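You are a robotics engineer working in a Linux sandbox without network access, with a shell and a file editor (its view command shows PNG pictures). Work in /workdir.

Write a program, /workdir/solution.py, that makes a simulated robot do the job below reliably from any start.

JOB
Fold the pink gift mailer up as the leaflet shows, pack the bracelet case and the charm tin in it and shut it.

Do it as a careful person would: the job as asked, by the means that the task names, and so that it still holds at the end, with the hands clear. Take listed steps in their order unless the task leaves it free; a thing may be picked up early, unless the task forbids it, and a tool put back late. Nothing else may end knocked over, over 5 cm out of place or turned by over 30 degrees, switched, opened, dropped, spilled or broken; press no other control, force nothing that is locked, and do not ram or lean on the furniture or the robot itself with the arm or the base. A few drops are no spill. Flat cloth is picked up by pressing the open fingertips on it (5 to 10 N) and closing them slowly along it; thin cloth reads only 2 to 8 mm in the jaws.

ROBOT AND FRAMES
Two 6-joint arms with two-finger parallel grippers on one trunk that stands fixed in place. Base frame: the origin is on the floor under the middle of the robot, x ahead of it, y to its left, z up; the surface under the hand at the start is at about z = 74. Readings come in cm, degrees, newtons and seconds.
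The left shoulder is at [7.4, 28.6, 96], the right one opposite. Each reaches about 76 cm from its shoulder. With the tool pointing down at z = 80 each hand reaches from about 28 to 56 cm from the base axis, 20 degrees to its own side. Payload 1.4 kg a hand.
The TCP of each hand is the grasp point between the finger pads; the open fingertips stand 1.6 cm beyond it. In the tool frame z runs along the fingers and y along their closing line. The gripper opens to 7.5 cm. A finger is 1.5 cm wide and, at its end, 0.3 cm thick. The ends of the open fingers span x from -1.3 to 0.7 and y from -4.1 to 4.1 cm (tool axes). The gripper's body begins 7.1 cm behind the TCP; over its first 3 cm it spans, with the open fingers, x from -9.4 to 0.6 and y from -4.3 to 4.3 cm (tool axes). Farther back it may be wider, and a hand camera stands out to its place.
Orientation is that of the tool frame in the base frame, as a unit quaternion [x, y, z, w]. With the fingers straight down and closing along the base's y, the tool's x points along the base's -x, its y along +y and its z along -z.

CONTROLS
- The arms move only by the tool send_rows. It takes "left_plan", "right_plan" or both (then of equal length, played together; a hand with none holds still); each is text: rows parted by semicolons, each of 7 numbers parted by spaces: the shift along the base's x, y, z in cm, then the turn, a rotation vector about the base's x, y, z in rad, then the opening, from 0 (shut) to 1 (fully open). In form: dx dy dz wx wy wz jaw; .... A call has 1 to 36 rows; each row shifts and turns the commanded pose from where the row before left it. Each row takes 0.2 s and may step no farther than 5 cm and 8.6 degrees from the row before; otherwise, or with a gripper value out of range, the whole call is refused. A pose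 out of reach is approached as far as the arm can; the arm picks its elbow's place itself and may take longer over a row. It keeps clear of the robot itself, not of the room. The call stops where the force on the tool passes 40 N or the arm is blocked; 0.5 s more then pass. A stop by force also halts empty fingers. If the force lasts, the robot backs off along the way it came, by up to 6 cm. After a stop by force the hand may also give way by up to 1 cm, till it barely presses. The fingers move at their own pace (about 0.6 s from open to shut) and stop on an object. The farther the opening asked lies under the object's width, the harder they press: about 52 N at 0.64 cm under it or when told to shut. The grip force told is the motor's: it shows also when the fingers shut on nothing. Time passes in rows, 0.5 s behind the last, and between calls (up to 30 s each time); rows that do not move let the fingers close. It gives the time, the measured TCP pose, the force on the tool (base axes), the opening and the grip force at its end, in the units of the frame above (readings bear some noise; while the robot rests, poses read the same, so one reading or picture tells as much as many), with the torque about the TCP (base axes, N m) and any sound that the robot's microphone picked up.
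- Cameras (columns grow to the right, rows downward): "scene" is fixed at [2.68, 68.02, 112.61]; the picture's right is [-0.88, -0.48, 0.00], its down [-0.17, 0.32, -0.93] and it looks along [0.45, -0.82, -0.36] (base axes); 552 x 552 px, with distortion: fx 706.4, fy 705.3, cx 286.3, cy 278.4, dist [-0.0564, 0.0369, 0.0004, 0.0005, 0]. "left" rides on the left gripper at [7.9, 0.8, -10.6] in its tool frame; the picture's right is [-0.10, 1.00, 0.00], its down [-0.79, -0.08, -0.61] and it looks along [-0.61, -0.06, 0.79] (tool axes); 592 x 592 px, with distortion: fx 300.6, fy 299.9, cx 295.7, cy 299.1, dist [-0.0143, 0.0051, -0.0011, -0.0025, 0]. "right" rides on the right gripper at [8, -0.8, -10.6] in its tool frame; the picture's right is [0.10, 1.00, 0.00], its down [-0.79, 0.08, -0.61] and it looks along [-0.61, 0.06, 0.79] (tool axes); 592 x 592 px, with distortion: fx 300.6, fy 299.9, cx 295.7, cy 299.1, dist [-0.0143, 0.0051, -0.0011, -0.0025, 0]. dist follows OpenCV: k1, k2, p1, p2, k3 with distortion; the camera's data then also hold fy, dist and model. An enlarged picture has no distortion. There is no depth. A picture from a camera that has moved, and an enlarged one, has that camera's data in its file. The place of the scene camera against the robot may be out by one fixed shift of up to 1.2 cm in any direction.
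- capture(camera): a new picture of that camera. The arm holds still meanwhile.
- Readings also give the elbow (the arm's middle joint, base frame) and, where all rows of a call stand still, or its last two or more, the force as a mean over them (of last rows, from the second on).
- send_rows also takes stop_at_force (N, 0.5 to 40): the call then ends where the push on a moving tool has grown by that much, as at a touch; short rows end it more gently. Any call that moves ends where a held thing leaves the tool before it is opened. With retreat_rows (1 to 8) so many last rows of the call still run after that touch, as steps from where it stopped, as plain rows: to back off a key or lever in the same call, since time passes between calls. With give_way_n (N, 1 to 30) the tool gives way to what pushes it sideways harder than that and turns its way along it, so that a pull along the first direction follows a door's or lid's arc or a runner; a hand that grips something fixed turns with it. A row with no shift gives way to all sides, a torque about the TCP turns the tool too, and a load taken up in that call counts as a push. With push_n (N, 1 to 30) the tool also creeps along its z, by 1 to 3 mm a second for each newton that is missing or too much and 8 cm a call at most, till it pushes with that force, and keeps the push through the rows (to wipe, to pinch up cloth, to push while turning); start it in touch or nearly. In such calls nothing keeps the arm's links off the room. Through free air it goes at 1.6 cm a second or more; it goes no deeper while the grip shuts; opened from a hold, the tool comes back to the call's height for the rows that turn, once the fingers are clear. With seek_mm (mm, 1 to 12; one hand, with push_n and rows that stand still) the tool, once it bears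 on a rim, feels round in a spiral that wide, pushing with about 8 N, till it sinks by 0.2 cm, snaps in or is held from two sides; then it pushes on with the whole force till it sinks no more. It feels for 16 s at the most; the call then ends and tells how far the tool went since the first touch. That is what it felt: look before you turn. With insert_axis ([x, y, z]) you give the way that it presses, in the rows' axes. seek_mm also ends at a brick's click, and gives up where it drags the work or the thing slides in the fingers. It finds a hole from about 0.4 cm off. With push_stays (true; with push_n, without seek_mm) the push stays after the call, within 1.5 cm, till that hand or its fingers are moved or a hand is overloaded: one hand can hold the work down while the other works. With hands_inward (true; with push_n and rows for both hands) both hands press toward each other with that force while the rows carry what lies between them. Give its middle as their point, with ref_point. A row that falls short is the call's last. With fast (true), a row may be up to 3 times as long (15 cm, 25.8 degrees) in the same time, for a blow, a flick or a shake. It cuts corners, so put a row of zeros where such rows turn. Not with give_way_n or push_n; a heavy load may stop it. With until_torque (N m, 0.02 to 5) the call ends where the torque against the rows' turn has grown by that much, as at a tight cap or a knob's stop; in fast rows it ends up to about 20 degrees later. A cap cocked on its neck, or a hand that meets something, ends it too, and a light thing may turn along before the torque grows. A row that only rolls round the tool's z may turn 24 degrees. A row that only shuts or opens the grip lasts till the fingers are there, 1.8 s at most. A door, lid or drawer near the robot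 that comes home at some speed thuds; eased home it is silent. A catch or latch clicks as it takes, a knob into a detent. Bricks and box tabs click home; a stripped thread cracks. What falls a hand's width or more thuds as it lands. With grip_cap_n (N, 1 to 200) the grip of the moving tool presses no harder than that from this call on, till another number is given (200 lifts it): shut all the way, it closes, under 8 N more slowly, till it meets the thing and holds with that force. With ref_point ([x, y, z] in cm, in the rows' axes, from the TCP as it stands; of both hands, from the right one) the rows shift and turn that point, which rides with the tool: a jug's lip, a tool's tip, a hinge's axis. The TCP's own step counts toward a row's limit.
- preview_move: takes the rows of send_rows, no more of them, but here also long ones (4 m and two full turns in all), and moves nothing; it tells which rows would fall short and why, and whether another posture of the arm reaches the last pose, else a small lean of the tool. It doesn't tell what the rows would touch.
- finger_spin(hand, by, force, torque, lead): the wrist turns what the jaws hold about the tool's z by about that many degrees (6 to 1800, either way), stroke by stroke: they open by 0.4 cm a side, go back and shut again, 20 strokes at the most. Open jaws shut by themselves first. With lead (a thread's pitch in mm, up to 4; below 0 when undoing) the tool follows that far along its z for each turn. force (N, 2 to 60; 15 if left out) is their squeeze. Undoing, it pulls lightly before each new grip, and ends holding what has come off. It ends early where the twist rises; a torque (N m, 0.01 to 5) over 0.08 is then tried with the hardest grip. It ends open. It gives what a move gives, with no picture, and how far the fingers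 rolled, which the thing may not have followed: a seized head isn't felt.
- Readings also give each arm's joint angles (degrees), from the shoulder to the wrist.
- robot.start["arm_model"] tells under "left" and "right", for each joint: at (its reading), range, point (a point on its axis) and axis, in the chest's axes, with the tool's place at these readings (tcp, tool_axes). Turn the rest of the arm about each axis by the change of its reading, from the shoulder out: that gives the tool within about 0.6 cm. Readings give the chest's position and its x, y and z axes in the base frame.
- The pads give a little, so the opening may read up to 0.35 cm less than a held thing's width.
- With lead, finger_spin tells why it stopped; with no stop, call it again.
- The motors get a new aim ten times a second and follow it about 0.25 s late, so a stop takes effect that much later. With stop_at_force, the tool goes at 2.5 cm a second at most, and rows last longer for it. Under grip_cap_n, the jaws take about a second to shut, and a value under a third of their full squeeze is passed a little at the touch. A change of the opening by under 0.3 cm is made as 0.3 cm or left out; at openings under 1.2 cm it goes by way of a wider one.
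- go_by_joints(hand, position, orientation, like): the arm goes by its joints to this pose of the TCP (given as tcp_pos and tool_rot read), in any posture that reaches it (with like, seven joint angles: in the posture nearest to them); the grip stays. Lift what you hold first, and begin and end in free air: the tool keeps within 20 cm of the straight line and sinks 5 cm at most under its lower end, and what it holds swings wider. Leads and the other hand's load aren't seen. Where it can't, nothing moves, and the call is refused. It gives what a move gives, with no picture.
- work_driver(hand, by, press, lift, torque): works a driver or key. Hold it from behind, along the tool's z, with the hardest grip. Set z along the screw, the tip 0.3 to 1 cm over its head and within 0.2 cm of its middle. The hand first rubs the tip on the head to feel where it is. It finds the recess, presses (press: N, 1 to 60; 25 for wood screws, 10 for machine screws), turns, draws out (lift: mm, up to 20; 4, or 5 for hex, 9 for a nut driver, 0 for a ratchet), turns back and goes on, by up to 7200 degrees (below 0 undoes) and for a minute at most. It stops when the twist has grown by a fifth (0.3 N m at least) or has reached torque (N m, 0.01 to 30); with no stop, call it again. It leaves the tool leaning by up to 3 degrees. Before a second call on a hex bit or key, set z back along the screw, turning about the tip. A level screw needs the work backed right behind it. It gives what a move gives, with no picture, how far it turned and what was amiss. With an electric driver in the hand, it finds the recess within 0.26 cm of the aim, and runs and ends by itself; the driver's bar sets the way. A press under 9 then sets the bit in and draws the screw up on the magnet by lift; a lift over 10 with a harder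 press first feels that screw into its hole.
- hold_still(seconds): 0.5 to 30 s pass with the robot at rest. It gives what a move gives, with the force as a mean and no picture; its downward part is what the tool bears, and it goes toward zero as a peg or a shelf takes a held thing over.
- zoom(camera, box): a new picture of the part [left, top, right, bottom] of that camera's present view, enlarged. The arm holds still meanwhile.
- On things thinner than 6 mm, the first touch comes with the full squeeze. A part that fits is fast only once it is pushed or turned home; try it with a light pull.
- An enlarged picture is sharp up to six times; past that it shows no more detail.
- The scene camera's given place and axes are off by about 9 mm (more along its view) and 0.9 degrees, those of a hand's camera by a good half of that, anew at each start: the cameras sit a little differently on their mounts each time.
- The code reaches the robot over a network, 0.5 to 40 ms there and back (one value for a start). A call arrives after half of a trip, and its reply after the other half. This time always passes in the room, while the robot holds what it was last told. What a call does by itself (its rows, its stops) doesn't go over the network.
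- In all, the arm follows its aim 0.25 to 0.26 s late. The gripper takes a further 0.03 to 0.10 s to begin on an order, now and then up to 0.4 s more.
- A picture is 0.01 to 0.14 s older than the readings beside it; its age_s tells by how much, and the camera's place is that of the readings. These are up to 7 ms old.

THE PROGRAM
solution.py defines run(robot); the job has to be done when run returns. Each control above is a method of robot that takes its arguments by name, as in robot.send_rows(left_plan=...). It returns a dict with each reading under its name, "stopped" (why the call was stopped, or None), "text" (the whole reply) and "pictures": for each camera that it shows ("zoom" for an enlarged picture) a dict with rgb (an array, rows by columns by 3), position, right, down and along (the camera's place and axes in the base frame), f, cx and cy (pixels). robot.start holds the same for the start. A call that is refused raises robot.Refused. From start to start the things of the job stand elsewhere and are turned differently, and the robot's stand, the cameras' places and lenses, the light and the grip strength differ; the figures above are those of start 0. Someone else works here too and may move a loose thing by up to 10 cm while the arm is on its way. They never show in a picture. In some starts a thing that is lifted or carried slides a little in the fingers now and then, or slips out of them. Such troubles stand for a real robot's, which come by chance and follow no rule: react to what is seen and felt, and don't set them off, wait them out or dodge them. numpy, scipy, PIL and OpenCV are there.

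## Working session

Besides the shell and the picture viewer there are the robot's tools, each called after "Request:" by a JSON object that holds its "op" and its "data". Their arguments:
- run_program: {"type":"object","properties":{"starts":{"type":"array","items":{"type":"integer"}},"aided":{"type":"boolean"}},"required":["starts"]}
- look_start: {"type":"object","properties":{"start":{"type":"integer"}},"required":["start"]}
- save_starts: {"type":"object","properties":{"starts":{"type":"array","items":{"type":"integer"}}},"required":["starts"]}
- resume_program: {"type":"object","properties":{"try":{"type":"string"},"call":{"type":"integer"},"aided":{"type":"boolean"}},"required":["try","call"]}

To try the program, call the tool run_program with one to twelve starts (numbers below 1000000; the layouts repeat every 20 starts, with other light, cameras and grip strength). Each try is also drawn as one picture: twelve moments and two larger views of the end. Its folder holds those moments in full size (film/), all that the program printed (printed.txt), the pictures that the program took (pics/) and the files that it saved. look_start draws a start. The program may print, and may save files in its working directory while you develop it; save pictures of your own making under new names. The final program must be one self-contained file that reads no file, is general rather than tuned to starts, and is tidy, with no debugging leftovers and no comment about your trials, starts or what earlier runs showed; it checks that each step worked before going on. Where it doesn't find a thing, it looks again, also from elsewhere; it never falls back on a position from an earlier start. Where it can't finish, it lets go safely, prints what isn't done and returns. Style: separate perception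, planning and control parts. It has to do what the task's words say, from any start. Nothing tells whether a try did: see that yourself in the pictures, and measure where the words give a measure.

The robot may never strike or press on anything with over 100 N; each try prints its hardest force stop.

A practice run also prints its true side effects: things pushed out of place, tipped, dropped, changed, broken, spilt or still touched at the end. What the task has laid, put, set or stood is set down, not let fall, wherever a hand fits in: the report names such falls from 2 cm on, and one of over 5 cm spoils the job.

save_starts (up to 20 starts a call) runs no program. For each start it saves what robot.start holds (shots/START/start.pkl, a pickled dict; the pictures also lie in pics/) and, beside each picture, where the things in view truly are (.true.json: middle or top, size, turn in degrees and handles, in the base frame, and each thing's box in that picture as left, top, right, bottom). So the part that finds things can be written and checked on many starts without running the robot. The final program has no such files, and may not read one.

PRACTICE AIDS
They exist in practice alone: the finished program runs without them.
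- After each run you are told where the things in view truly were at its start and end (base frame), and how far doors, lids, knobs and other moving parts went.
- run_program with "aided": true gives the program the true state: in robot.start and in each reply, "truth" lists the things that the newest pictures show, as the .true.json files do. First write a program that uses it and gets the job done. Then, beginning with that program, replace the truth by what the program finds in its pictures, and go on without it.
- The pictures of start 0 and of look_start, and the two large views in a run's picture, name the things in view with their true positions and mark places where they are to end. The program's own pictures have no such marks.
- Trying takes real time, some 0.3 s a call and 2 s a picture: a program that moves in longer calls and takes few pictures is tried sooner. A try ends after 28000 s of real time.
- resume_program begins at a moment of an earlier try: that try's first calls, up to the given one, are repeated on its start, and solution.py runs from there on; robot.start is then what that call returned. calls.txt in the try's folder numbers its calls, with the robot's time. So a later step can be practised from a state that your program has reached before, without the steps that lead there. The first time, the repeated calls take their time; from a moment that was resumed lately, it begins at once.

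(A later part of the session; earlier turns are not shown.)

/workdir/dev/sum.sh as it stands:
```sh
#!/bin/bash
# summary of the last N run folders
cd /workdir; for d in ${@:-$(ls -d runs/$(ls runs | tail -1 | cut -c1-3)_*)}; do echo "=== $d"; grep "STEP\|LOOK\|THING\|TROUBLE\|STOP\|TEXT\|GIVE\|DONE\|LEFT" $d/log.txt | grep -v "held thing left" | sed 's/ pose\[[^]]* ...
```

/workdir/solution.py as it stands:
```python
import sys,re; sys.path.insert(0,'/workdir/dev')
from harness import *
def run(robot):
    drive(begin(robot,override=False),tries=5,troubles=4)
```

```bash
cd /workdir && cat src/f_packing.py src/g_job.py
```

```text
CARRY_HEIGHT = 8.8


class Packer(Folder):
    """Sliding things and the mailer about on the table, and packing."""

    def in_mailer(self, points, mailer=None):
        """Places on the table in the mailer's axes."""
        x, y, yaw = self.pose if mailer is None else mailer
        return (np.asarray(points) - (x, y)) @ turn(EZ, yaw)[:2, :2]

    def shoulder_bearing(self, hand, place):
        dx, dy = self.control.arms[hand].points[0][:2] - place
        return np.degrees(np.arctan2(dy, dx))

    def obstacles(self, besides=None):
        """Points on all that a hand has to keep clear of while it handles one thing."""
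        card = surface_points(self.estimate.frames(), 0.5)
        others = [np.c_[thing.corners(*seen), np.full(len(thing.outline), TABLE + thing.height)]
                  for thing, seen in self.sightings.items() if thing is not besides]
        return np.vstack([card[card[:, 2] > TABLE + 0.8], *others])

    def first_possible(self, hand, choices, obstacles, least=0.0):
        """The first of (choice, stations) whose stations are all within reach and clear, else the one that lacks least."""
        best = None
        for choice, stations in choices:
            if not any(touches(station, obstacles) for station in stations):
                lack = max(self.control.crowding(hand, station) for station in stations)
                if lack == 0:
                    return choice
                if lack < least:
                    best, least = choice, lack
        return best

    def base_height(self, place):
        """The height of what a thing lies on."""
        card = surface_points(self.estimate.frames(), 0.5)
        return CARD * (np.linalg.norm(card - (*place, TABLE), axis=1).min() < 1.0)

    def find_thing(self, thing):
        """Looks at a thing from close by; where it has gone, looks about for it."""
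        hand = thing.hand
        self.park(OTHER[hand])
        self.rise(hand)
        for _ in range(3):
            if thing in self.sightings:
                place = self.sightings[thing][0]
                bearing = self.shoulder_bearing(hand, place)
                for swerve in (0, -OWN[hand] * 50):
                    views = [on_table((*place, 1), bearing + 180 + swerve, lean, bearing, JAW, ref=SIGHT) for lean in range(0, 60, 8)]
                    view = self.first_possible(hand, [(view, [view]) for view in views], self.obstacles(thing))
                    pictures = [self.picture_from(hand, view)] if view else []
                    self.room.see_table(self.estimate.views(pictures))
                    if view and self.note_things(pictures, [thing]):
                        if np.linalg.norm(self.sightings[thing][0] - place) < 4:
                            return self.sightings[thing]
                        break
                else:
                    del self.sightings[thing]
            else:
                self.note_things(self.pictures_of_table(), [thing])
        raise Trouble(f"the {thing.name} is not to be seen")

    def slide_thing(self, thing, goal):
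        """Draws a thing over the table with a fingertip on its top."""
        hand, (place, _) = thing.hand, self.sightings[thing]
        bearing, top = self.shoulder_bearing(hand, place), thing.height + self.base_height(place)
        ahead = 0.3 * thing.width / 2 * unit(goal - place)

        def press(spot, height, grip, push=(0, 0, 0)):
            return on_table((*spot + ahead, top + height), *grip, 0, push)

        grips = [(bearing + 180, lean, bearing) for lean in (0, 10, 20, 30)]
        grips += [(bearing + OWN[hand] * 90, lean, bearing) for lean in (0, 20, 38, 46, 54)]
        grips += [(-OWN[hand] * heading, lean, 0) for lean in (0, 12, 24, 36) for heading in (90, 45)]
        grip = self.first_possible(hand, [(grip, [press(spot, height, grip) for spot in (place, goal) for height in (-1, 5)])
                                          for grip in grips], self.obstacles(thing), 2.0)
        if grip is None:
            raise Trouble(f"the {thing.name} is out of reach")
        self.come_over(hand, press(place, 5, grip), max(self.travel_height(), TABLE + 7))
        self.control.move(hand, press(place, 1.5, grip), grip_cap_n=200)
        self.control.settle(hand, press(place, 1.5, grip), tries=1, within=0.4)
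        lift = self.control.bear_down(hand, press(place, 0, grip, (0, 0, -12)), 0.9)
        shares = np.linspace(0, 1, 2 + int(np.linalg.norm(goal - place) / 2))[1:]
        drag = (*4 * unit(goal - place), -12)
        self.control.press_along(hand, [press(place + share * (goal - place), 0, grip, drag) for share in shares], lift, chunk=2)
        self.control.move(hand, press(goal, 0.8, grip), press(goal, 5, grip), step=1)
        self.sightings[thing] = (goal, self.sightings[thing][1])

    def in_the_way(self, thing, place, goal):
        """Whether a thing would meet the mailer on its way to a pose, or the hands that work at its ends there."""
        card = surface_points(panel_frames(np.eye(4), self.estimate.angles), 1.0)[:, :2]
        swept = min(np.linalg.norm(card - self.in_mailer(place, self.pose + share * (goal - self.pose)), axis=1).min()
                    - (2.5 if share > 0.5 else 5 * share) for share in np.linspace(0.1, 1, 10))
        u, v = self.in_mailer(place, goal)
        return swept < thing.radius or (abs(u) < 5 + thing.radius and -37 - thing.radius < v < 24 + thing.radius)

    def clear_way(self, goal):
        for thing in THINGS:
            for _ in range(3):
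                if thing not in self.sightings or self.packed(thing) or not self.in_the_way(thing, self.sightings[thing][0], goal):
                    break
                place = spot = self.find_thing(thing)[0]
                outward = vec(0, np.sign(place[1] - goal[1] + 6))
                while self.in_the_way(thing, spot, goal):
                    spot = spot + outward
                if spot is not place:
                    self.slide_thing(thing, spot + 2 * outward)
                    self.find_thing(thing)

    def slide_mailer(self, goal):
        """Draws the mailer over the table with a fingertip near a corner of its floor and one near a corner of its lid."""
        start, control, force = self.pose, self.control, 12
        corners = {"left": ((6.8, 5.8), (-6.8, 5.8), (5, 3.5), (-5, 3.5), (4, 1), (-4, 1), (0, 0)),
                   "right": ((-6.5, -25.8), (6.5, -25.8), (-4, -24), (4, -24), (0, -19))}

        def press(hand, share, height, grip, push=0):
            (spot, heading, lean), s = grip, OWN[hand]
            point, here, there = (self.at((*spot, 0), 0, mailer=start + part * (goal - start)).point[:2] for part in (share, 0, 1))
            way = unit(there - here) * min(4 * share, np.linalg.norm(there - here), 1)
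            creep = 0.12 * (point - here) + 0.5 * way
            return on_table((*point + creep, CARD + height), -s * heading, lean, s * (180 - heading), 0, push * vec(*0.45 * way, -1))

        grips, lifts, walls = {}, {}, self.obstacles()
        slip = min(1.5 / (np.linalg.norm(goal[:2] - start[:2]) + 0.1), 0.5)
        for hand in HANDS:
            choices = [(spot, heading, lean) for spot in corners[hand] for lean in (16, 8, 24) for heading in (70, 90, 50, 110)]
            grips[hand] = self.first_possible(hand, (
                (grip, [press(hand, share, height, grip, push) for share in (0, 1) for height, push in ((0, force), (7, 0))])
                for grip in choices if not any(touches(press(hand, share, 0, grip), walls, margin=1.0) for share in (0, slip))),
                walls[:0], 1.5)
            if grips[hand] is None:
                raise Trouble("the mailer is out of reach")
        self.park("right")
        for hand, grip in grips.items():
            self.come_over(hand, press(hand, 0, 4, grip), max(self.travel_height(), TABLE + 5))
            control.move(hand, press(hand, 0, 1.6, grip))
            control.settle(hand, press(hand, 0, 1.6, grip), tries=1)
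            lifts[hand] = control.bear_down(hand, press(hand, 0, 0, grip, force), 1.0)
        count = 3 + int(max(np.abs(goal - start) / (2, 2, 5)))
        for share in np.linspace(0, 1, count)[1:]:
            control.move_both(step=0.6, **{hand: [press(hand, share, lifts[hand], grip, force)] for hand, grip in grips.items()})
            for hand in HANDS:
                lifts[hand] += np.clip((control.force(hand)[2] - force) / 35, -0.3, 0.4)
        control.move_both(step=1, **{hand: [press(hand, 1, height, grip) for height in (1, 4)] for hand, grip in grips.items()})
        self.estimate.place(goal, 1.5, 5)

    def holds(self, thing):
        return abs(self.control.opening(thing.hand) - thing.width + 0.15) < 0.6

    def packed(self, thing):
        """Whether a thing lies within the tray, clear of where the wings and the flap go."""
        if thing not in self.sightings:
            return False
        u, v = self.in_mailer(thing.corners(*self.sightings[thing])).T
        return np.abs(u).max() < 7.3 and np.abs(v + 0.2).max() < 5.8

    def room_for(self, thing):
        """The best place for a thing in the tray (mailer axes)."""
        if thing is CASE or not self.packed(CASE):
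            return vec(2.8, -0.2) if thing is CASE else vec(-3.7, -0.2)
        case = self.in_mailer(CASE.corners(*self.sightings[CASE])).astype(np.float32)
        spots = [(u, v) for u in np.arange(-4.2, 4.3, 0.6) for v in np.arange(-2.6, 2.3, 0.6)]
        return vec(*max(spots, key=lambda s: min(-cv2.pointPolygonTest(case, s, True), 3.8) - 0.05 * np.hypot(*s)))

    def plan_carry(self, thing):
        """Heading of the pick, lean, and heading of the put; None if the thing cannot be taken where it lies."""
        hand, (place, yaw), spot = thing.hand, self.sightings[thing], self.room_for(thing)
        facing = self.shoulder_bearing(hand, place) + 180
        if thing is CASE:
            picks, puts, leans = (facing + wrap(yaw - facing, 180), facing + wrap(yaw - facing, 180) + 180), (90,), (22, 28, 14, 5)
        else:
            picks, puts, leans = facing + vec(0, -30, 30, -60, 60, -90), (0, -90, -45, 45), (12, 22, 0)
        low = 0.6 + self.base_height(place)
        return self.first_possible(hand, (
            ((pick, lean, put), [on_table((*place, z), pick, lean, pick + 180, JAW) for z in (low, 3.5, 6.5, 9)]
             + [self.at((*spot, z), put, lean, put + 180, thing.width + 0.8) for z in (0.9, 9)])
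            for lean in leans for pick in picks for put in puts), self.obstacles(thing))

    def take(self, thing, heading, lean):
        """Grips a thing low by its sides; says whether that worked."""
        hand, control, (place, yaw) = thing.hand, self.control, self.sightings[thing]
        self.come_over(hand, on_table((*place, 9), heading, lean, heading + 180, JAW), max(self.travel_height(), TABLE + 9))
        control.move(hand, on_table((*place, 5.5), heading, lean, heading + 180, JAW), grip_cap_n=200)
        if self.note_things([control.picture(hand)], [thing]):
            if np.linalg.norm(self.sightings[thing][0] - place) > 1.5:
                return False
            heading += wrap(self.sightings[thing][1] - yaw, 180) * (thing is CASE)
            place = self.sightings[thing][0]
        low = on_table((*place, 0.4 + 0.01 * lean + self.base_height(place)), heading, lean, heading + 180, JAW)
        control.move(hand, low.shifted(2.5 * EZ))
        control.settle(hand, low.shifted(2.5 * EZ), tries=1, within=0.3)
        control.move(hand, control.station[hand].shifted(-2.5 * EZ), step=1)
        if carry(control.pose(hand), TIP)[2] < low.point[2] + 0.9:
            control.settle(hand, low)
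            control.grip(hand, 0)
        if not self.holds(thing):
            self.let_go(hand, JAW)
        return self.holds(thing)

    def carry_in(self, thing, heading, lean):
        """Sets the thing in the hand down in the tray; goes no farther with it once it has slipped out."""
        hand, control, spot = thing.hand, self.control, self.room_for(thing)

        def over(z):
            return self.at((*spot, z), heading, lean, heading + 180, 0)

        control.move(hand, control.station[hand].shifted((TABLE + CARRY_HEIGHT - control.station[hand].point[2]) * EZ), step=2)
        if self.holds(thing):
            control.swing(**{hand: over(CARRY_HEIGHT)})
        if self.holds(thing):
            control.settle(hand, over(CARRY_HEIGHT))
            control.move(hand, control.station[hand].shifted((2.5 - CARRY_HEIGHT) * EZ), step=2)
        if self.holds(thing):
            control.move(hand, over(0.75 + 0.01 * lean), step=0.6)
            control.settle(hand, over(0.75 + 0.01 * lean))
            self.sightings[thing] = (over(0).point[:2], self.pose[2] + heading)
        control.grip(hand, thing.width + 0.8, rows=4)
        self.rise(hand)

    def pack(self, thing):
        """Carries a thing into the tray, or first draws it to where it can be taken."""
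        hand, control = thing.hand, self.control
        place, _ = self.find_thing(thing)
        if self.packed(thing):
            return
        plan = self.plan_carry(thing)
        if plan is None:
            handy = vec(max(36, self.room.edge + 8), OWN[hand] * np.clip(abs(place[1]), 38, 44))
            self.slide_thing(thing, place + np.clip(handy - place, -16, 16))
            return
        pick, lean, put = plan
        if not self.take(thing, pick, lean):
            return
        taken_at = control.station[hand]
        with self.checked(hand, 0):
            try:
                self.carry_in(thing, put, lean)
            except Trouble:
                if self.holds(thing):
                    self.come_over(hand, taken_at, TABLE + CARRY_HEIGHT)
                    control.move(hand, taken_at, step=1.5)
                raise
        self.find_thing(thing)


MOST_TRIES = 10
LOCK = "roll the front wall and lock its tabs"
COVER_RANGES = {"back": (10, 94), "lid": (0, 94), "flap": (40, 100), "far wing": (20, 100), "near wing": (20, 100)}


class Job(Packer):
    """The order of the work: each step is chosen by what the last look showed."""

    def __init__(self, robot):
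        super().__init__(robot)
        self.overbend = {}
        self.tries = Counter()
        self.passed = set()
        self.calibrated = self.seated = self.pressed = False

    def bring_mailer(self, left=(), right=()):
        """Slides the mailer square to the robot, to where each hand reaches some places and the stands leave room."""
        card = surface_points(panel_frames(frame(None, TABLE * EZ), self.estimate.angles), 1.0)

        def fault(pose, margin):
            x, y, yaw = pose
            lacks = [self.room.edge + 8.5 - x, self.room.overlap(carry(frame(turn(EZ, yaw), (x, y, 0)), card)) + 0.8]
            crowding = [self.control.crowding(hand, self.at(*place, mailer=pose + (shift, 0, 0)))
                        for hand, places in zip(HANDS, (left, right)) for place in places for shift in (-margin, margin)]
            return max(0, max(lacks) + margin, *crowding) + (abs(yaw) > 4 or not 3.5 < y < 14)

        if fault(self.pose, 0.3) == 0:
            return
        goal = min((vec(x, y, 0) for x in np.arange(27, 44) for y in (6, 9, 12)),
                   key=lambda pose: 10 * fault(pose, 1.3) + abs(pose[0] - 38.5) + 0.5 * pose[1])
        for _ in range(3):
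            if fault(self.pose, 0.3) <= fault(goal, 0.9) or (np.abs(self.pose - goal) < (0.6, 1.5, 2)).all():
                break
            self.clear_way(goal)
            with self.checked("left", -3, self.standing(*EARS)):
                self.slide_mailer(goal)

    def bring_side(self, side):
        self.bring_mailer(left=[((side * 11.5, 4, 0.5), -90, 4.5, 90 - side * 90, JAW, (0, 0, -28)),
                                ((side * 15.9, 5.5, 0.6), -90, 22, 90 + 5 * side, 0)],
                          right=[((0, -6, 0), 70, 25, -100, 0)])

    def bring_wing(self, side):
        self.bring_mailer(left=[((0, -17, 0), -90, 38, 90, 0)],
                          right=[((side * 10.3, -22, 0.5), 90, 4.5, 90 - side * 90, JAW, (0, 0, -28)),
                                 ((side * 14.6, -23.5, 0.6), 90, 36, -90, 0)])

    def bring_ear(self, side, end):
        sweeper, holder = HANDS[::end]
        self.bring_mailer(**{sweeper: [((side * 11.4, end * 12, z), -end * 90, 38, end * 90, 0) for z in (2.5, 9)],
                             holder: [((side * 9.2 * (not self.locked), -end * 4.4, 4.0), end * 90, 35, -end * 90, 4)]})

    def bring_front(self):
        self.bring_mailer(left=[((0, 21.5, z), 0, 48, 90, 0) for z in (0.5, 9)] + [((0, 7.3, 1.6), 0)],
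                          right=[((-9.3, -1.8, 1.3), 90, 30, -90, 4), ((-4.4, 7, 6.3), -25, 66, -105, 0, (0, -3, -29), FLANK)])

    def bring_lid(self):
        self.bring_mailer(left=[((0, 7.3, 3.8), 0)],
                          right=[((0, -29, 2.3), 0, 90 - self.angle("flap"), -90, 3), ((0, -21, 16.5), 0, -16, -90, 3)])

    def bend_for(self, hinge, rest, most):
        """How far to bend a crease for it to rest at an angle; farther each time it has come back short."""
        if hinge in self.overbend:
            self.overbend[hinge] += np.clip((rest - self.angle(hinge)) / 0.657, 3, 8) * (self.angle(hinge) > rest - 20)
        return int(min(self.overbend.setdefault(hinge, 10 + rest / 0.657), most))

    def push_for(self, hinge):
        """How hard to bear on a panel's edge; harder each time it has slipped away."""
        return min(6 + 1.5 * self.tries[f"fold the {hinge}"], 12)

    def set_out(self):
        self.calibrate()
        self.bring_side(1)
        self.calibrate()
        self.calibrated = True

    def lift_inner(self):
        with self.checked("left", 6, {"inner": (0, 24)}):
            self.park("right")
            self.lift_edge("left", Crease(0, INNER_Y, 90, 5.47), 0)

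    def fold_side(self, side):
        hinge = SIDES[side] + " side"
        self.bring_side(side)
        if self.angle(hinge) < 5:
            with self.checked("left", 0, {hinge: (0, 24)}, side):
                self.park("right")
                self.lift_edge("left", Crease(side * SIDE_X, 4, 90 - side * 90, 5.73), -90)
        if self.angle(hinge) >= 5:
            with self.checked("left", 0, {hinge: (0, 100)}, side):
                self.come_over("left", self.at((side * 15, 6, 3), -90, 22, 90, 0))
                self.hold_down("right", 0, -6, 70, 25, -100)
                self.fold_over("left", Crease(side * SIDE_X, 5.5, 90 - side * 90, 5.73), -90, 22, 90 + 5 * side,
                               min(self.angle(hinge), 55), self.bend_for(hinge, 83, 150), self.push_for(hinge))

    def fold_ear(self, side, end):
        hinge = f"{SIDES[side]} {'front' if end > 0 else 'back'} ear"
        sweeper, holder = HANDS[::end]
        self.bring_ear(side, end)
        start, stop = max(self.angle(hinge) - 12, 0), self.bend_for(hinge, 91 if end > 0 else 96, 162)
        brushed = self.standing(*[name for name in HINGES if SIDES[side] + " side" in hinge_chain(name)])
        with self.checked(sweeper, end * 4, brushed | {hinge: (0, 104)}, side):
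            self.come_over(sweeper, self.at((side * 11, end * 13, 9), -end * 90, 35, end * 90, 0))
            if self.locked:
                self.pinch_front()
            else:
                self.grip_side(holder, side, -end * 4.4)
            self.sweep_ear(sweeper, side, end, start, stop)
            self.rise(sweeper)
            self.let_go(holder)

    def fold_front(self):
        self.bring_front()
        if any(self.short_of(name + " front ear", 81) for name in SIDES.values()):
            return
        with self.guarded():
            if not self.locked:
                self.roll_front()
                self.work_wall_down()
            if self.locked or self.control.clicked:
                self.park("right")
                self.press_front(7.6, 8.1, 7.2)
                self.seated = self.control.clicked or self.tries[LOCK] > 3
        if self.control.clicked or self.seated:
            self.fix(TRAY)
        else:
            self.fixed, self.hoped = set(), TRAY
            self.estimate.expect("front", 52, 4)
            self.look("left", 6, self.standing(*EARS) | {"front": (0, 70), "roll": (0, 60), "inner": (6, 90)})
        self.look("right", -3, {name + " back ear": (50, 110) for name in SIDES.values()})

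    def fold_wing(self, side):
        hinge = SIDES[side] + " wing"
        self.bring_wing(side)
        if self.angle(hinge) < 5:
            with self.checked("right", -18, {hinge: (0, 24)}, side):
                self.park("left")
                self.lift_edge("right", Crease(side * WING_X, -22, 90 - side * 90, 4.9), 90)
        if self.angle(hinge) >= 5:
            with self.checked("right", -18, {hinge: (0, 102)}, side):
                self.come_over("right", self.at((side * 14, -23.5, 3), 90, 36, -90, 0))
                self.hold_down("left", 0, -17, -90, 38, 90)
                self.fold_over("right", Crease(side * WING_X, -23.5, 90 - side * 90, 4.9), 90, 36, -90,
                               min(self.angle(hinge), 55), self.bend_for(hinge, 93, 165), self.push_for(hinge))

    def fold_flap(self):
        crease = Crease(0, FLAP_Y, -90, 4.78)
        if self.angle("flap") < 5:
            with self.checked("right", -24, {"flap": (0, 24)}):
                self.park("left")
                self.lift_edge("right", crease, 0)
        if self.angle("flap") >= 5:
            with self.checked("right", -24, {"flap": (0, 100)}):
                self.come_over("right", self.at((0, -33, 3), 0, 25, -90, 0))
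                self.hold_down("left", 0, -17, -90, 38, 90)
                self.fold_over("right", crease, 0, 25, -90, min(self.angle("flap"), 55),
                               self.bend_for("flap", 65, 130), self.push_for("flap"))

    def fill(self, thing):
        if not any(self.packed(other) for other in THINGS):
            self.bring_lid()
        self.pack(thing)

    def shut(self):
        with self.checked("left", 0):
            self.park("right")
            self.pinch_front()
            if self.lid_lies():
                self.lift_lid()
                self.look("right", -17, {"back": (0, 28), "lid": (-4, 20), "flap": (40, 84)}, alone=False)
            if self.lid_lies():
                raise Trouble("the lid did not stay up")
            self.unsure.update(COVER_RANGES)
            self.raise_back()
            self.close_lid()
            for hinge, angle in COVER.items():
                self.estimate.expect(hinge, angle, 3)
            self.hoped = COVER

    def press_shut(self):
        """Presses on the lid's front end and the wall beside it, so that the lid lies flush with its flap and wings all in."""
        with self.checked("left", 0, COVER_RANGES):
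            self.fixed, self.hoped = self.fixed - set(COVER), COVER
            self.park("right")
            self.press_front(7.1, 7.5)
            self.pressed = True

    def short_of(self, hinge, angle):
        """Whether a crease needs more folding; a little less will do once it has passed, or been tried three times."""
        slack = max(4 * ((hinge, angle) in self.passed), 3 * (self.tries[f"fold the {hinge}"] - 2))
        if self.loose(hinge) and self.angle(hinge) < angle - slack:
            return True
        self.passed.add((hinge, angle))
        return False

    def next_step(self):
        """The first step of the leaflet that is not done, as its name and how to do it; None at the end."""
        if self.room is None:
            return "find the blank", self.survey
        if self.lost:
            return "find the mailer again", self.find_mailer
        if not self.calibrated:
            return "lay out the blank", self.set_out
        if not self.locked and self.angle("inner") < 4:
            return "lift the inner wall", self.lift_inner
        for side, name in SIDES.items():
            if self.short_of(name + " side", 72):
                return f"fold the {name} side", lambda: self.fold_side(side)
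        if self.angle("back") < 30:
            for side, name in reversed(SIDES.items()):
                for end, word, least in ((1, "front", 81), (-1, "back", 89 if self.seated else 70)):
                    if self.short_of(f"{name} {word} ear", least):
                        return f"fold the {name} {word} ear", lambda: self.fold_ear(side, end)
            if not self.seated:
                return LOCK, self.fold_front
            for side, name in SIDES.items():
                if self.short_of(name + " wing", 88):
                    return f"fold the {name} wing", lambda: self.fold_wing(side)
            if self.short_of("flap", 54):
                return "fold the flap", self.fold_flap
            for thing in THINGS:
                if not self.packed(thing):
                    return f"pack the {thing.name}", lambda: self.fill(thing)
        if self.angle("back") + self.angle("lid") < 150:
            return "shut the lid", self.shut
        return None if self.closed and self.pressed else ("press the lid home", self.press_shut)

    def work(self):
        """Does step after step; returns the name of the one at which it had to give up, if any."""
        while step := self.next_step():
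            name, do = step
            self.tries[name] += 1
            if self.tries[name] > MOST_TRIES:
                return name
            try:
                do()
            except Trouble as trouble:
                print(f"Could not {name}: {trouble}.")
                self.back_off()
                self.lost = True
        return None


def run(robot):
    job = Job(robot)
    undone = job.work()
    with suppress(Trouble):
        job.park(*HANDS)
    print(f"Not done: {undone}, and the steps after it." if undone else "The mailer is folded, packed and shut.")
```

```bash
cd /workdir && cat src/*.py > solution.py && python - <<'E'
import ast,re,collections
s=open('solution.py').read()
t=ast.parse(s)
defs=set()
for n in ast.walk(t):
    if isinstance(n,(ast.FunctionDef,ast.ClassDef)): defs.add(n.name)
    if isinstance(n,ast.Name) and isinstance(n.ctx,ast.Store): defs.add(n.id)
    if isinstance(n,ast.Attribute) and isinstance(n.ctx,ast.Store): defs.add(n.attr)
    if isinstance(n,(ast.Import,ast.ImportFrom)):
        for a in n.names: defs.add((a.asname or a.name))
loads=collections.Counter()
for n in ast.walk(t):
    if isinstance(n,ast.Name) and isinstance(n.ctx,ast.Load): loads[n.id]+=1
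    if isinstance(n,ast.Attribute) and isinstance(n.ctx,ast.Load): loads[n.attr]+=1
print([d for d in defs if not loads[d]])
# unused args / locals per function
for f in ast.walk(t):
    if isinstance(f,ast.FunctionDef):
        st={a.arg for a in f.args.args}|{n.id for n in ast.walk(f) if isinstance(n,ast.Name) and isinstance(n.ctx,ast.Store)}
        ld={n.id for n in ast.walk(f) if isinstance(n,ast.Name) and isinstance(n.ctx,ast.Load)}
        u=st-ld-{'_','self'}
        if u: print(f.name,u)
print(max(len(l) for l in s.splitlines()))
E
grep -n "open(\|print(" solution.py; cat dev/sum2.sh; cat dev/lock.sh
```

```text
['_', 'run']
136
1293:            print(f"Backing off: {trouble}.")
2201:                print(f"Could not {name}: {trouble}.")
2212:    print(f"Not done: {undone}, and the steps after it." if undone else "The mailer is folded, packed and shut.")
#!/bin/bash
# short summary: no pose errors, only changed hinges
cd /workdir; dev/sum.sh "$@" | sed -E 's/ err\[[^]]*\]//g; s/ R=[0-9]\([^)]*\)//g; s/ I=[0-9]\([^)]*\)//g; s/fold the //; s/ t=[0-9]+//; s/THING (#[0-9]+) (bracelet|charm) /\1 /g; s/work:[0-9]+ > //; s/stopped in row [0-9]+ //; s/a move was cut short: //; s/the force on the tool passed its limit at//; s/\(the readings[^[]*//; s/ \|#[0-9]+( \|)/ |\1/g; s/\(([+-][01]\.[0-9]\??)\)//g' | grep -v "^Could\|^Backing" | cut -c1-${W:-420}
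#!/bin/bash
cd /workdir; for d in "$@"; do echo "== $d: $(awk '/STEP.*roll the front/{f=1} /STEP.*(wing|ear)/{f=0} f' $d/log.txt | grep -E "work_wall_down|press_front|click|let_go|STEP|STOP.*force|TROUBLE" | sed -E 's/.*TEXT.*click.*/CLICK/; s/^STEP.*/STEP/; s/^TROUBLE.*/TROUBLE/; s/^ *STOP.*/STOP/; s/^ *#[0-9]+ ([a-z_]+):[0-9]+.* R=([0-9]+).*/\1:\2/; /^ *#/d' | sed 's/work_wall_down:/w/; s/press_middle:/m/; s/press_front:/p/; s/let_go:/g/' | tr '\n' ' ')"; done
```

Request:
{"op": "run_program", "data": {"starts": [200,201,202,203,204,205,206,207,208,209]}}

```text
start 200: the program ran to its end; ended at 1568 s after 905 calls; force stops 0; side effects: none; picture: runs/086_start200/film.png
truly, at the start (base frame, cm): pink gift mailer middle [41.2, -7.4, 74.1], turned 155.0 degrees; bracelet case middle [54.6, -49.3, 74.9], turned -121.0 degrees; pink gift mailer inside top [41.1, -7.6, 74.3], turned 155.0 degrees; charm tin middle [40.7, 23.3, 74.8], turned -142.0 degrees; pink gift mailer back wall middle [36.7, -17.0, 74.1], turned to -0.0 degrees (shut 90.0, open 0.0); pink gift mailer lid middle [32.5, -26.0, 74.1], turned to 0.0 degrees (shut 90.0, open 0.0); pink gift mailer right front ear middle [35.1, 6.7, 74.1], turned to -0.0 degrees (shut 90.0, open 0.0); pink gift mailer right side middle [30.8, -2.6, 74.1], turned to -0.0 degrees (shut 90.0, open 0.0); pink gift mailer right lid wing middle [23.0, -21.9, 74.1], turned to 0.0 degrees (shut 90.0, open 0.0); pink gift mailer right back ear middle [26.4, -11.9, 74.1], turned to 0.0 degrees (shut 90.0, open 0.0); pink gift mailer left lid wing middle [41.8, -30.7, 74.1], turned to 0.0 degrees (shut 90.0, open 0.0); pink gift mailer left back ear middle [47.3, -21.6, 74.1], turned to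 0.0 degrees (shut 90.0, open 0.0); pink gift mailer lid flap middle [28.5, -34.7, 74.1], turned to 0.0 degrees (shut 90.0, open 0.0); pink gift mailer front wall middle [45.6, 2.1, 74.1], turned to -0.0 degrees (shut 90.0, open 0.0); pink gift mailer left side middle [51.6, -12.3, 74.1], turned to -0.0 degrees (shut 90.0, open 0.0); pink gift mailer wall top middle [47.0, 5.0, 74.1], turned to -0.0 degrees (shut 90.0, open 0.0)
truly, at the end (base frame, cm): pink gift mailer middle [39.3, 6.6, 74.1], turned 180.0 degrees; pink gift mailer inside top [39.3, 6.4, 74.3], turned 180.0 degrees; pink gift mailer wall top middle [39.3, 14.0, 79.8], turned to 93.0 degrees (shut 90.0, open 0.0); pink gift mailer front wall middle [39.3, 14.3, 77.0], turned to 89.6 degrees (shut 90.0, open 0.0); pink gift mailer inner wall middle [39.3, 13.6, 77.0], turned to 87.4 degrees (shut 90.0, open 0.0); pink gift mailer lid flap middle [39.3, 13.2, 77.3], turned to 85.9 degrees (shut 90.0, open 0.0); pink gift mailer left front ear middle [45.1, 13.9, 77.0], turned to 89.6 degrees (shut 90.0, open 0.0); pink gift mailer right side middle [30.6, 6.6, 77.0], turned to 89.6 degrees (shut 90.0, open 0.0); pink gift mailer right lid wing middle [31.2, 6.2, 77.6], turned to 93.2 degrees (shut 90.0, open 0.0); pink gift mailer lid middle [39.3, 5.9, 79.8], turned to 92.9 degrees (shut 90.0, open 0.0); folding leaflet middle [65.3, 30.0, 87.3], turned 89.0 degrees; pink gift mailer left lid wing middle [47.4, 6.2, 77.6], turned to 94.0 degrees (shut 90.0, open 0.0); pink gift mailer left side middle [48.0, 6.6, 77.0], turned to 89.6 degrees (shut 90.0, open 0.0); pink gift mailer right back ear middle [33.6, -0.7, 77.0], turned to 90.1 degrees (shut 90.0, open 0.0); pink gift mailer back wall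 middle [39.3, -1.2, 77.0], turned to 87.9 degrees (shut 90.0, open 0.0); pink gift mailer left back ear middle [45.0, -0.7, 77.0], turned to 90.1 degrees (shut 90.0, open 0.0)
truly, parts that move: pink gift mailer back wall turns from 90 (shut) to 0 (open) degrees: -0 at the start, -1.6 to 90.5 on the way, 87.9 at the end; pink gift mailer lid turns from 90 (shut) to 0 (open) degrees: 0 at the start, -0.6 to 92.9 on the way, 92.9 at the end; pink gift mailer right front ear turns from 90 (shut) to 0 (open) degrees: -0 at the start, -7.8 to 160 on the way, 89.6 at the end; pink gift mailer right side turns from 90 (shut) to 0 (open) degrees: -0 at the start, -0 to 138.6 on the way, 89.6 at the end; pink gift mailer right lid wing turns from 90 (shut) to 0 (open) degrees: 0 at the start, 0 to 157.2 on the way, 93.2 at the end; pink gift mailer right back ear turns from 90 (shut) to 0 (open) degrees: 0 at the start, -7.8 to 166.8 on the way, 90.1 at the end; pink gift mailer left lid wing turns from 90 (shut) to 0 (open) degrees: 0 at the start, 0 to 158.8 on the way, 94 at the end; pink gift mailer left back ear turns from 90 (shut) to 0 (open) degrees: 0 at the start, -5.3 to 169.6 on the way, 90.1 at the end
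Could not lay out the blank: the left hand finds nothing to press on.
The mailer is folded, packed and shut.

start 201: the program ran to its end; ended at 1423 s after 799 calls; force stops 0; side effects: order bracelet broken; picture: runs/086_start201/film.png
truly, at the start (base frame, cm): pink gift mailer middle [43.4, 15.3, 74.1], turned -151.0 degrees; bracelet case middle [40.1, -24.5, 74.9], turned -21.0 degrees; pink gift mailer inside top [43.5, 15.1, 74.3], turned -151.0 degrees; charm tin middle [55.4, 52.8, 74.8], turned -21.0 degrees; pink gift mailer inner wall middle [35.2, 30.0, 74.1], turned to -0.0 degrees (shut 90.0, open 0.0); pink gift mailer wall top middle [36.7, 27.2, 74.1], turned to -0.0 degrees (shut 90.0, open 0.0); pink gift mailer front wall middle [38.3, 24.5, 74.1], turned to -0.0 degrees (shut 90.0, open 0.0); pink gift mailer right lid wing middle [44.5, -8.0, 74.1], turned to 0.0 degrees (shut 90.0, open 0.0); pink gift mailer right front ear middle [28.4, 18.6, 74.1], turned to -0.0 degrees (shut 90.0, open 0.0); pink gift mailer left front ear middle [48.4, 29.8, 74.1], turned to -0.0 degrees (shut 90.0, open 0.0)
truly, at the end (base frame, cm): pink gift mailer middle [38.9, 5.7, 74.1], turned 177.0 degrees; pink gift mailer inside top [38.9, 5.6, 74.3], turned 177.0 degrees; pink gift mailer wall top middle [39.3, 13.1, 79.8], turned to 92.2 degrees (shut 90.0, open 0.0); pink gift mailer front wall middle [39.3, 13.4, 77.0], turned to 89.5 degrees (shut 90.0, open 0.0); pink gift mailer inner wall middle [39.3, 12.7, 77.0], turned to 88.0 degrees (shut 90.0, open 0.0); pink gift mailer lid flap middle [39.3, 12.3, 77.3], turned to 86.0 degrees (shut 90.0, open 0.0); pink gift mailer right side middle [30.2, 6.3,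 77.0], turned to 89.5 degrees (shut 90.0, open 0.0); pink gift mailer right lid wing middle [30.7, 5.8, 77.6], turned to 90.0 degrees (shut 90.0, open 0.0); pink gift mailer lid middle [38.8, 5.0, 79.8], turned to 92.8 degrees (shut 90.0, open 0.0); pink gift mailer left lid wing middle [46.8, 4.9, 77.6], turned to 95.4 degrees (shut 90.0, open 0.0); pink gift mailer left side middle [47.5, 5.2, 77.0], turned to 89.5 degrees (shut 90.0, open 0.0); pink gift mailer right back ear middle [32.7, -1.2, 77.0], turned to 89.9 degrees (shut 90.0, open 0.0); pink gift mailer back wall middle [38.4, -2.0, 77.0], turned to 87.8 degrees (shut 90.0, open 0.0); pink gift mailer left back ear middle [44.2, -1.9, 77.0], turned to 89.5 degrees (shut 90.0, open 0.0)
truly, parts that move: pink gift mailer inner wall turns from 90 (shut) to 0 (open) degrees: -0 at the start, -0 to 121.6 on the way, 88 at the end; pink gift mailer wall top turns from 90 (shut) to 0 (open) degrees: -0 at the start, -0 to 92.4 on the way, 92.2 at the end; pink gift mailer front wall turns from 90 (shut) to 0 (open) degrees: -0 at the start, -0.2 to 90.5 on the way, 89.5 at the end; pink gift mailer right lid wing turns from 90 (shut) to 0 (open) degrees: 0 at the start, 0 to 151.9 on the way, 90 at the end; pink gift mailer right front ear turns from 90 (shut) to 0 (open) degrees: -0 at the start, -25.6 to 162.7 on the way, 89.6 at the end; pink gift mailer left front ear turns from 90 (shut) to 0 (open) degrees: -0 at the start, -4.8 to 162.7 on the way, 89.6 at the end; pink gift mailer right side turns from 90 (shut) to 0 (open) degrees: -0 at the start, -0.2 to 145.5 on the way, 89.5 at the end; pink gift mailer left side turns from 90 (shut) to 0 (open) degrees: -0 at the start, -0.1 to 137.1 on the way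, 89.5 at the end
The mailer is folded, packed and shut.

start 202: the program ran to its end; ended at 2141 s after 1237 calls; force stops 0; side effects: none; picture: runs/086_start202/film.png
truly, at the start (base frame, cm): pink gift mailer middle [33.1, -1.0, 74.1], turned -155.0 degrees; bracelet case middle [47.1, -41.9, 74.9], turned -172.0 degrees; pink gift mailer inside top [33.2, -1.2, 74.3], turned -155.0 degrees; charm tin middle [32.8, 29.1, 74.8], turned -162.0 degrees; pink gift mailer wall top middle [27.3, 11.4, 74.2], turned to -0.0 degrees (shut 90.0, open 0.0); pink gift mailer front wall middle [28.7, 8.5, 74.1], turned to 0.0 degrees (shut 90.0, open 0.0); pink gift mailer inner wall middle [26.0, 14.2, 74.2], turned to -0.0 degrees (shut 90.0, open 0.0); pink gift mailer left front ear middle [39.2, 13.1, 74.2], turned to -0.0 degrees (shut 90.0, open 0.0); pink gift mailer right back ear middle [27.1, -15.2, 74.1], turned to 0.0 degrees (shut 90.0, open 0.0); pink gift mailer back wall middle [37.6, -10.6, 74.1], turned to 0.0 degrees (shut 90.0, open 0.0); pink gift mailer right lid wing middle [32.6, -24.3, 74.2], turned to 0.0 degrees (shut 90.0, open 0.0); pink gift mailer right side middle [22.7, -5.9, 74.1], turned to 0.0 degrees (shut 90.0, open 0.0); pink gift mailer left side middle [43.6, 3.9, 74.1], turned to -0.0 degrees (shut 90.0, open 0.0); pink gift mailer right front ear middle [18.4, 3.3, 74.1], turned to -0.0 degrees (shut 90.0, open 0.0); pink gift mailer lid middle [41.9, -19.6, 74.2], turned to 0.0 degrees (shut 90.0, open 0.0); pink gift mailer left back ear middle [47.9, -5.4, 74.1], turned to 0.0 degrees (shut 90.0, open 0.0)
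truly, at the end (base frame, cm): pink gift mailer middle [39.4, 6.2, 74.1], turned 178.0 degrees; pink gift mailer inside top [39.4, 6.0, 74.3], turned 178.0 degrees; pink gift mailer wall top middle [39.6, 13.5, 79.8], turned to 92.2 degrees (shut 90.0, open 0.0); pink gift mailer front wall middle [39.6, 13.9, 77.0], turned to 89.5 degrees (shut 90.0, open 0.0); pink gift mailer inner wall middle [39.6, 13.2, 77.0], turned to 88.0 degrees (shut 90.0, open 0.0); pink gift mailer lid flap middle [39.6, 12.8, 77.3], turned to 86.0 degrees (shut 90.0, open 0.0); pink gift mailer right side middle [30.8, 6.4, 77.0], turned to 89.5 degrees (shut 90.0, open 0.0); pink gift mailer right lid wing middle [31.4, 6.0, 77.6], turned to 95.2 degrees (shut 90.0, open 0.0); pink gift mailer lid middle [39.4, 5.5, 79.8], turned to 92.8 degrees (shut 90.0, open 0.0); folding leaflet middle [65.1, 29.0, 87.3], turned 90.0 degrees; pink gift mailer left lid wing middle [47.4, 5.6, 77.6], turned to 95.0 degrees (shut 90.0, open 0.0); pink gift mailer left side middle [48.1, 6.0, 77.0], turned to 89.5 degrees (shut 90.0, open 0.0); pink gift mailer right back ear middle [33.5, -1.0, 77.0], turned to 89.9 degrees (shut 90.0, open 0.0); mailer leaflet middle [65.1, -19.0, 87.3], turned -87.0 degrees; pink gift mailer back wall middle [39.2, -1.6, 77.0], turned to 87.9 degrees (shut 90.0, open 0.0); pink gift mailer left back ear middle [45.0, -1.3, 77.0], turned to 89.5 degrees (shut 90.0, open 0.0)
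truly, parts that move: pink gift mailer wall top turns from 90 (shut) to 0 (open) degrees: -0 at the start, -0.9 to 92.4 on the way, 92.2 at the end; pink gift mailer front wall turns from 90 (shut) to 0 (open) degrees: 0 at the start, -0.2 to 90.5 on the way, 89.5 at the end; pink gift mailer inner wall turns from 90 (shut) to 0 (open) degrees: -0 at the start, -0 to 124 on the way, 88 at the end; pink gift mailer left front ear turns from 90 (shut) to 0 (open) degrees: -0 at the start, -7.9 to 152 on the way, 89.6 at the end; pink gift mailer right back ear turns from 90 (shut) to 0 (open) degrees: 0 at the start, -24.5 to 168.6 on the way, 89.9 at the end; pink gift mailer back wall turns from 90 (shut) to 0 (open) degrees: 0 at the start, -1.5 to 90.5 on the way, 87.9 at the end; pink gift mailer right lid wing turns from 90 (shut) to 0 (open) degrees: 0 at the start, 0 to 161.4 on the way, 95.2 at the end; pink gift mailer right side turns from 90 (shut) to 0 (open) degrees: 0 at the start, 0 to 145.2 on the way, 89.5 at the end
The mailer is folded, packed and shut.

start 203: the program ran to its end; ended at 1759 s after 1033 calls; force stops 0; side effects: none; picture: runs/086_start203/film.png
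truly, at the start (base frame, cm): pink gift mailer middle [31.2, 3.2, 74.1], turned -170.0 degrees; bracelet case middle [27.3, -44.3, 74.9], turned -169.0 degrees; pink gift mailer inside top [31.2, 3.0, 74.3], turned -170.0 degrees; charm tin middle [39.5, 42.3, 74.8], turned -172.0 degrees; pink gift mailer lid flap middle [36.5, -26.4, 74.1], turned to 0.0 degrees (shut 90.0, open 0.0); folding leaflet middle [60.1, 34.0, 87.3], turned 90.0 degrees; pink gift mailer right lid wing middle [24.6, -19.2, 74.1], turned to 0.0 degrees (shut 90.0, open 0.0); pink gift mailer inner wall middle [28.2, 19.8, 74.1], turned to -0.0 degrees (shut 90.0, open 0.0); pink gift mailer lid middle [34.8, -17.0, 74.1], turned to 0.0 degrees (shut 90.0, open 0.0); pink gift mailer wall top middle [28.7, 16.7, 74.1], turned to -0.0 degrees (shut 90.0, open 0.0); pink gift mailer left lid wing middle [45.1, -15.5, 74.1], turned to 0.0 degrees (shut 90.0, open 0.0); pink gift mailer left front ear middle [40.7, 15.3, 74.1], turned to -0.0 degrees (shut 90.0, open 0.0)
truly, at the end (base frame, cm): pink gift mailer middle [38.2, 5.8, 74.1], turned 179.0 degrees; pink gift mailer inside top [38.2, 5.6, 74.3], turned 179.0 degrees; pink gift mailer wall top middle [38.3, 13.2, 79.8], turned to 91.5 degrees (shut 90.0, open 0.0); pink gift mailer front wall middle [38.3, 13.5, 77.0], turned to 89.5 degrees (shut 90.0, open 0.0); pink gift mailer inner wall middle [38.3, 12.8, 77.0], turned to 88.7 degrees (shut 90.0, open 0.0); pink gift mailer lid flap middle [38.3, 12.4, 77.5], turned to 86.8 degrees (shut 90.0, open 0.0); folding leaflet middle [60.1, 34.0, 87.3], turned 90.0 degrees; pink gift mailer right side middle [29.5, 6.0, 77.0], turned to 89.4 degrees (shut 90.0, open 0.0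); pink gift mailer right lid wing middle [30.1, 5.6, 77.7], turned to 95.0 degrees (shut 90.0, open 0.0); pink gift mailer lid middle [38.1, 5.1, 79.9], turned to 92.1 degrees (shut 90.0, open 0.0); pink gift mailer left lid wing middle [46.2, 5.3, 77.7], turned to 95.1 degrees (shut 90.0, open 0.0); pink gift mailer left side middle [46.8, 5.6, 77.0], turned to 89.4 degrees (shut 90.0, open 0.0); pink gift mailer right back ear middle [32.3, -1.4, 77.0], turned to 89.7 degrees (shut 90.0, open 0.0); pink gift mailer back wall middle [38.0, -2.0, 77.0], turned to 87.8 degrees (shut 90.0, open 0.0); pink gift mailer left back ear middle [43.8, -1.6, 77.0], turned to 89.7 degrees (shut 90.0, open 0.0); mailer leaflet middle [63.1, -12.4, 87.3], turned -106.0 degrees
truly, parts that move: pink gift mailer lid flap turns from 90 (shut) to 0 (open) degrees: 0 at the start, 0 to 118.8 on the way, 86.8 at the end; pink gift mailer right lid wing turns from 90 (shut) to 0 (open) degrees: 0 at the start, 0 to 159.9 on the way, 95 at the end; pink gift mailer inner wall turns from 90 (shut) to 0 (open) degrees: -0 at the start, -0.6 to 121.5 on the way, 88.7 at the end; pink gift mailer lid turns from 90 (shut) to 0 (open) degrees: 0 at the start, -0.8 to 92.1 on the way, 92.1 at the end; pink gift mailer wall top turns from 90 (shut) to 0 (open) degrees: -0 at the start, -0 to 91.7 on the way, 91.5 at the end; pink gift mailer left lid wing turns from 90 (shut) to 0 (open) degrees: 0 at the start, 0 to 160.8 on the way, 95.1 at the end; pink gift mailer left front ear turns from 90 (shut) to 0 (open) degrees: -0 at the start, -7.1 to 155.8 on the way, 89.6 at the end; pink gift mailer front wall turns from 90 (shut) to 0 (open) degrees: -0 at the start, -0.2 to 90.5 on the way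, 89.5 at the end
The mailer is folded, packed and shut.

start 204: the program ran to its end; ended at 1442 s after 838 calls; force stops 0; side effects: none; picture: runs/086_start204/film.png
truly, at the start (base frame, cm): pink gift mailer middle [45.8, 0.4, 74.1], turned 177.0 degrees; bracelet case middle [65.1, -44.0, 74.9], turned 55.0 degrees; pink gift mailer inside top [45.8, 0.2, 74.3], turned 177.0 degrees; charm tin middle [39.6, 29.4, 74.8], turned -91.0 degrees; pink gift mailer right front ear middle [34.8, 11.2, 74.2], turned to 0.0 degrees (shut 90.0, open 0.0); pink gift mailer right side middle [34.3, 1.0, 74.1], turned to 0.0 degrees (shut 90.0, open 0.0); pink gift mailer wall top middle [46.5, 14.1, 74.2], turned to -0.0 degrees (shut 90.0, open 0.0); pink gift mailer front wall middle [46.3, 10.9, 74.1], turned to -0.0 degrees (shut 90.0, open 0.0); pink gift mailer inner wall middle [46.6, 17.2, 74.2], turned to -0.0 degrees (shut 90.0, open 0.0); pink gift mailer right back ear middle [33.8, -9.3, 74.1], turned to 0.0 degrees (shut 90.0, open 0.0); pink gift mailer lid flap middle [44.3, -29.6, 74.1], turned to -0.0 degrees (shut 90.0, open 0.0); pink gift mailer left front ear middle [57.8, 10.1, 74.2], turned to 0.0 degrees (shut 90.0, open 0.0); pink gift mailer back wall middle [45.3, -10.1, 74.1], turned to -0.0 degrees (shut 90.0, open 0.0); pink gift mailer left side middle [57.3, -0.2, 74.1], turned to 0.0 degrees (shut 90.0, open 0.0); pink gift mailer right lid wing middle [34.4, -19.9, 74.1], turned to 0.0 degrees (shut 90.0, open 0.0); pink gift mailer left back ear middle [56.8, -10.4, 74.1], turned to 0.0 degrees (shut 90.0, open 0.0)
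truly, at the end (base frame, cm): pink gift mailer middle [40.2, 7.0, 74.1], turned -179.0 degrees; pink gift mailer inside top [40.2, 6.8, 74.3], turned -179.0 degrees; charm tin middle [36.1, 7.0, 75.1], turned -98.0 degrees; pink gift mailer wall top middle [40.1, 14.4, 79.9], turned to 89.9 degrees (shut 90.0, open 0.0); pink gift mailer front wall middle [40.1, 14.7, 77.0], turned to 89.5 degrees (shut 90.0, open 0.0); pink gift mailer lid flap middle [40.1, 13.6, 77.8], turned to 87.9 degrees (shut 90.0, open 0.0); pink gift mailer inner wall middle [40.1, 14.0, 77.0], turned to 90.2 degrees (shut 90.0, open 0.0); pink gift mailer left front ear middle [45.9, 14.4, 77.0], turned to 89.6 degrees (shut 90.0, open 0.0); pink gift mailer right lid wing middle [32.1, 6.5, 77.8], turned to 91.6 degrees (shut 90.0, open 0.0); pink gift mailer right side middle [31.6, 6.8, 77.0], turned to 89.3 degrees (shut 90.0, open 0.0); pink gift mailer lid middle [40.3, 6.3, 80.0], turned to 91.0 degrees (shut 90.0, open 0.0); pink gift mailer left lid wing middle [48.3, 6.8, 77.8], turned to 94.3 degrees (shut 90.0, open 0.0); pink gift mailer left side middle [48.9, 7.2, 77.0], turned to 89.3 degrees (shut 90.0, open 0.0); pink gift mailer right back ear middle [34.6, -0.4, 77.0], turned to 89.5 degrees (shut 90.0, open 0.0); pink gift mailer back wall middle [40.4, -0.8, 77.0], turned to 87.7 degrees (shut 90.0, open 0.0); folding leaflet middle [70.1, 34.0, 87.3], turned 90.0 degrees
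truly, parts that move: pink gift mailer right front ear turns from 90 (shut) to 0 (open) degrees: 0 at the start, -4.8 to 159.5 on the way, 89.6 at the end; pink gift mailer right side turns from 90 (shut) to 0 (open) degrees: 0 at the start, 0 to 137.1 on the way, 89.3 at the end; pink gift mailer wall top turns from 90 (shut) to 0 (open) degrees: -0 at the start, -0 to 90.8 on the way, 89.9 at the end; pink gift mailer front wall turns from 90 (shut) to 0 (open) degrees: -0 at the start, -0.2 to 90.5 on the way, 89.5 at the end; pink gift mailer inner wall turns from 90 (shut) to 0 (open) degrees: -0 at the start, -0.3 to 121.7 on the way, 90.2 at the end; pink gift mailer right back ear turns from 90 (shut) to 0 (open) degrees: 0 at the start, -4.8 to 167.1 on the way, 89.5 at the end; pink gift mailer lid flap turns from 90 (shut) to 0 (open) degrees: -0 at the start, -0 to 117.5 on the way, 87.9 at the end; pink gift mailer left front ear turns from 90 (shut) to 0 (open) degrees: 0 at the start, -6 to 153 on the way, 89.6 at the end
The mailer is folded, packed and shut.

start 205: the program ran to its end; ended at 1563 s after 924 calls; force stops 0; side effects: none; picture: runs/086_start205/film.png
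truly, at the start (base frame, cm): pink gift mailer middle [36.6, 1.1, 74.1], turned 158.0 degrees; bracelet case middle [42.3, -43.4, 74.9], turned 80.0 degrees; pink gift mailer inside top [36.5, 1.0, 74.3], turned 158.0 degrees; charm tin middle [35.3, 30.6, 74.8], turned 37.0 degrees; pink gift mailer right front ear middle [29.8, 15.0, 74.1], turned to -0.0 degrees (shut 90.0, open 0.0); pink gift mailer right side middle [25.9, 5.5, 74.1], turned to -0.0 degrees (shut 90.0, open 0.0); pink gift mailer front wall middle [40.6, 10.9, 74.1], turned to -0.0 degrees (shut 90.0, open 0.0); pink gift mailer wall top middle [41.8, 13.8, 74.1], turned to -0.0 degrees (shut 90.0, open 0.0); pink gift mailer lid middle [28.9, -17.9, 74.1], turned to 0.0 degrees (shut 90.0, open 0.0); pink gift mailer inner wall middle [42.9, 16.8, 74.1], turned to -0.0 degrees (shut 90.0, open 0.0); pink gift mailer back wall middle [32.6, -8.6, 74.1], turned to -0.0 degrees (shut 90.0, open 0.0); pink gift mailer right lid wing middle [19.1, -14.3, 74.1], turned to 0.0 degrees (shut 90.0, open 0.0); pink gift mailer left lid wing middle [38.4, -22.1, 74.1], turned to 0.0 degrees (shut 90.0, open 0.0); pink gift mailer lid flap middle [25.3, -26.7, 74.1], turned to 0.0 degrees (shut 90.0, open 0.0); pink gift mailer right back ear middle [22.1, -4.0, 74.1], turned to 0.0 degrees (shut 90.0, open 0.0); pink gift mailer left back ear middle [43.4, -12.7, 74.1], turned to 0.0 degrees (shut 90.0, open 0.0)
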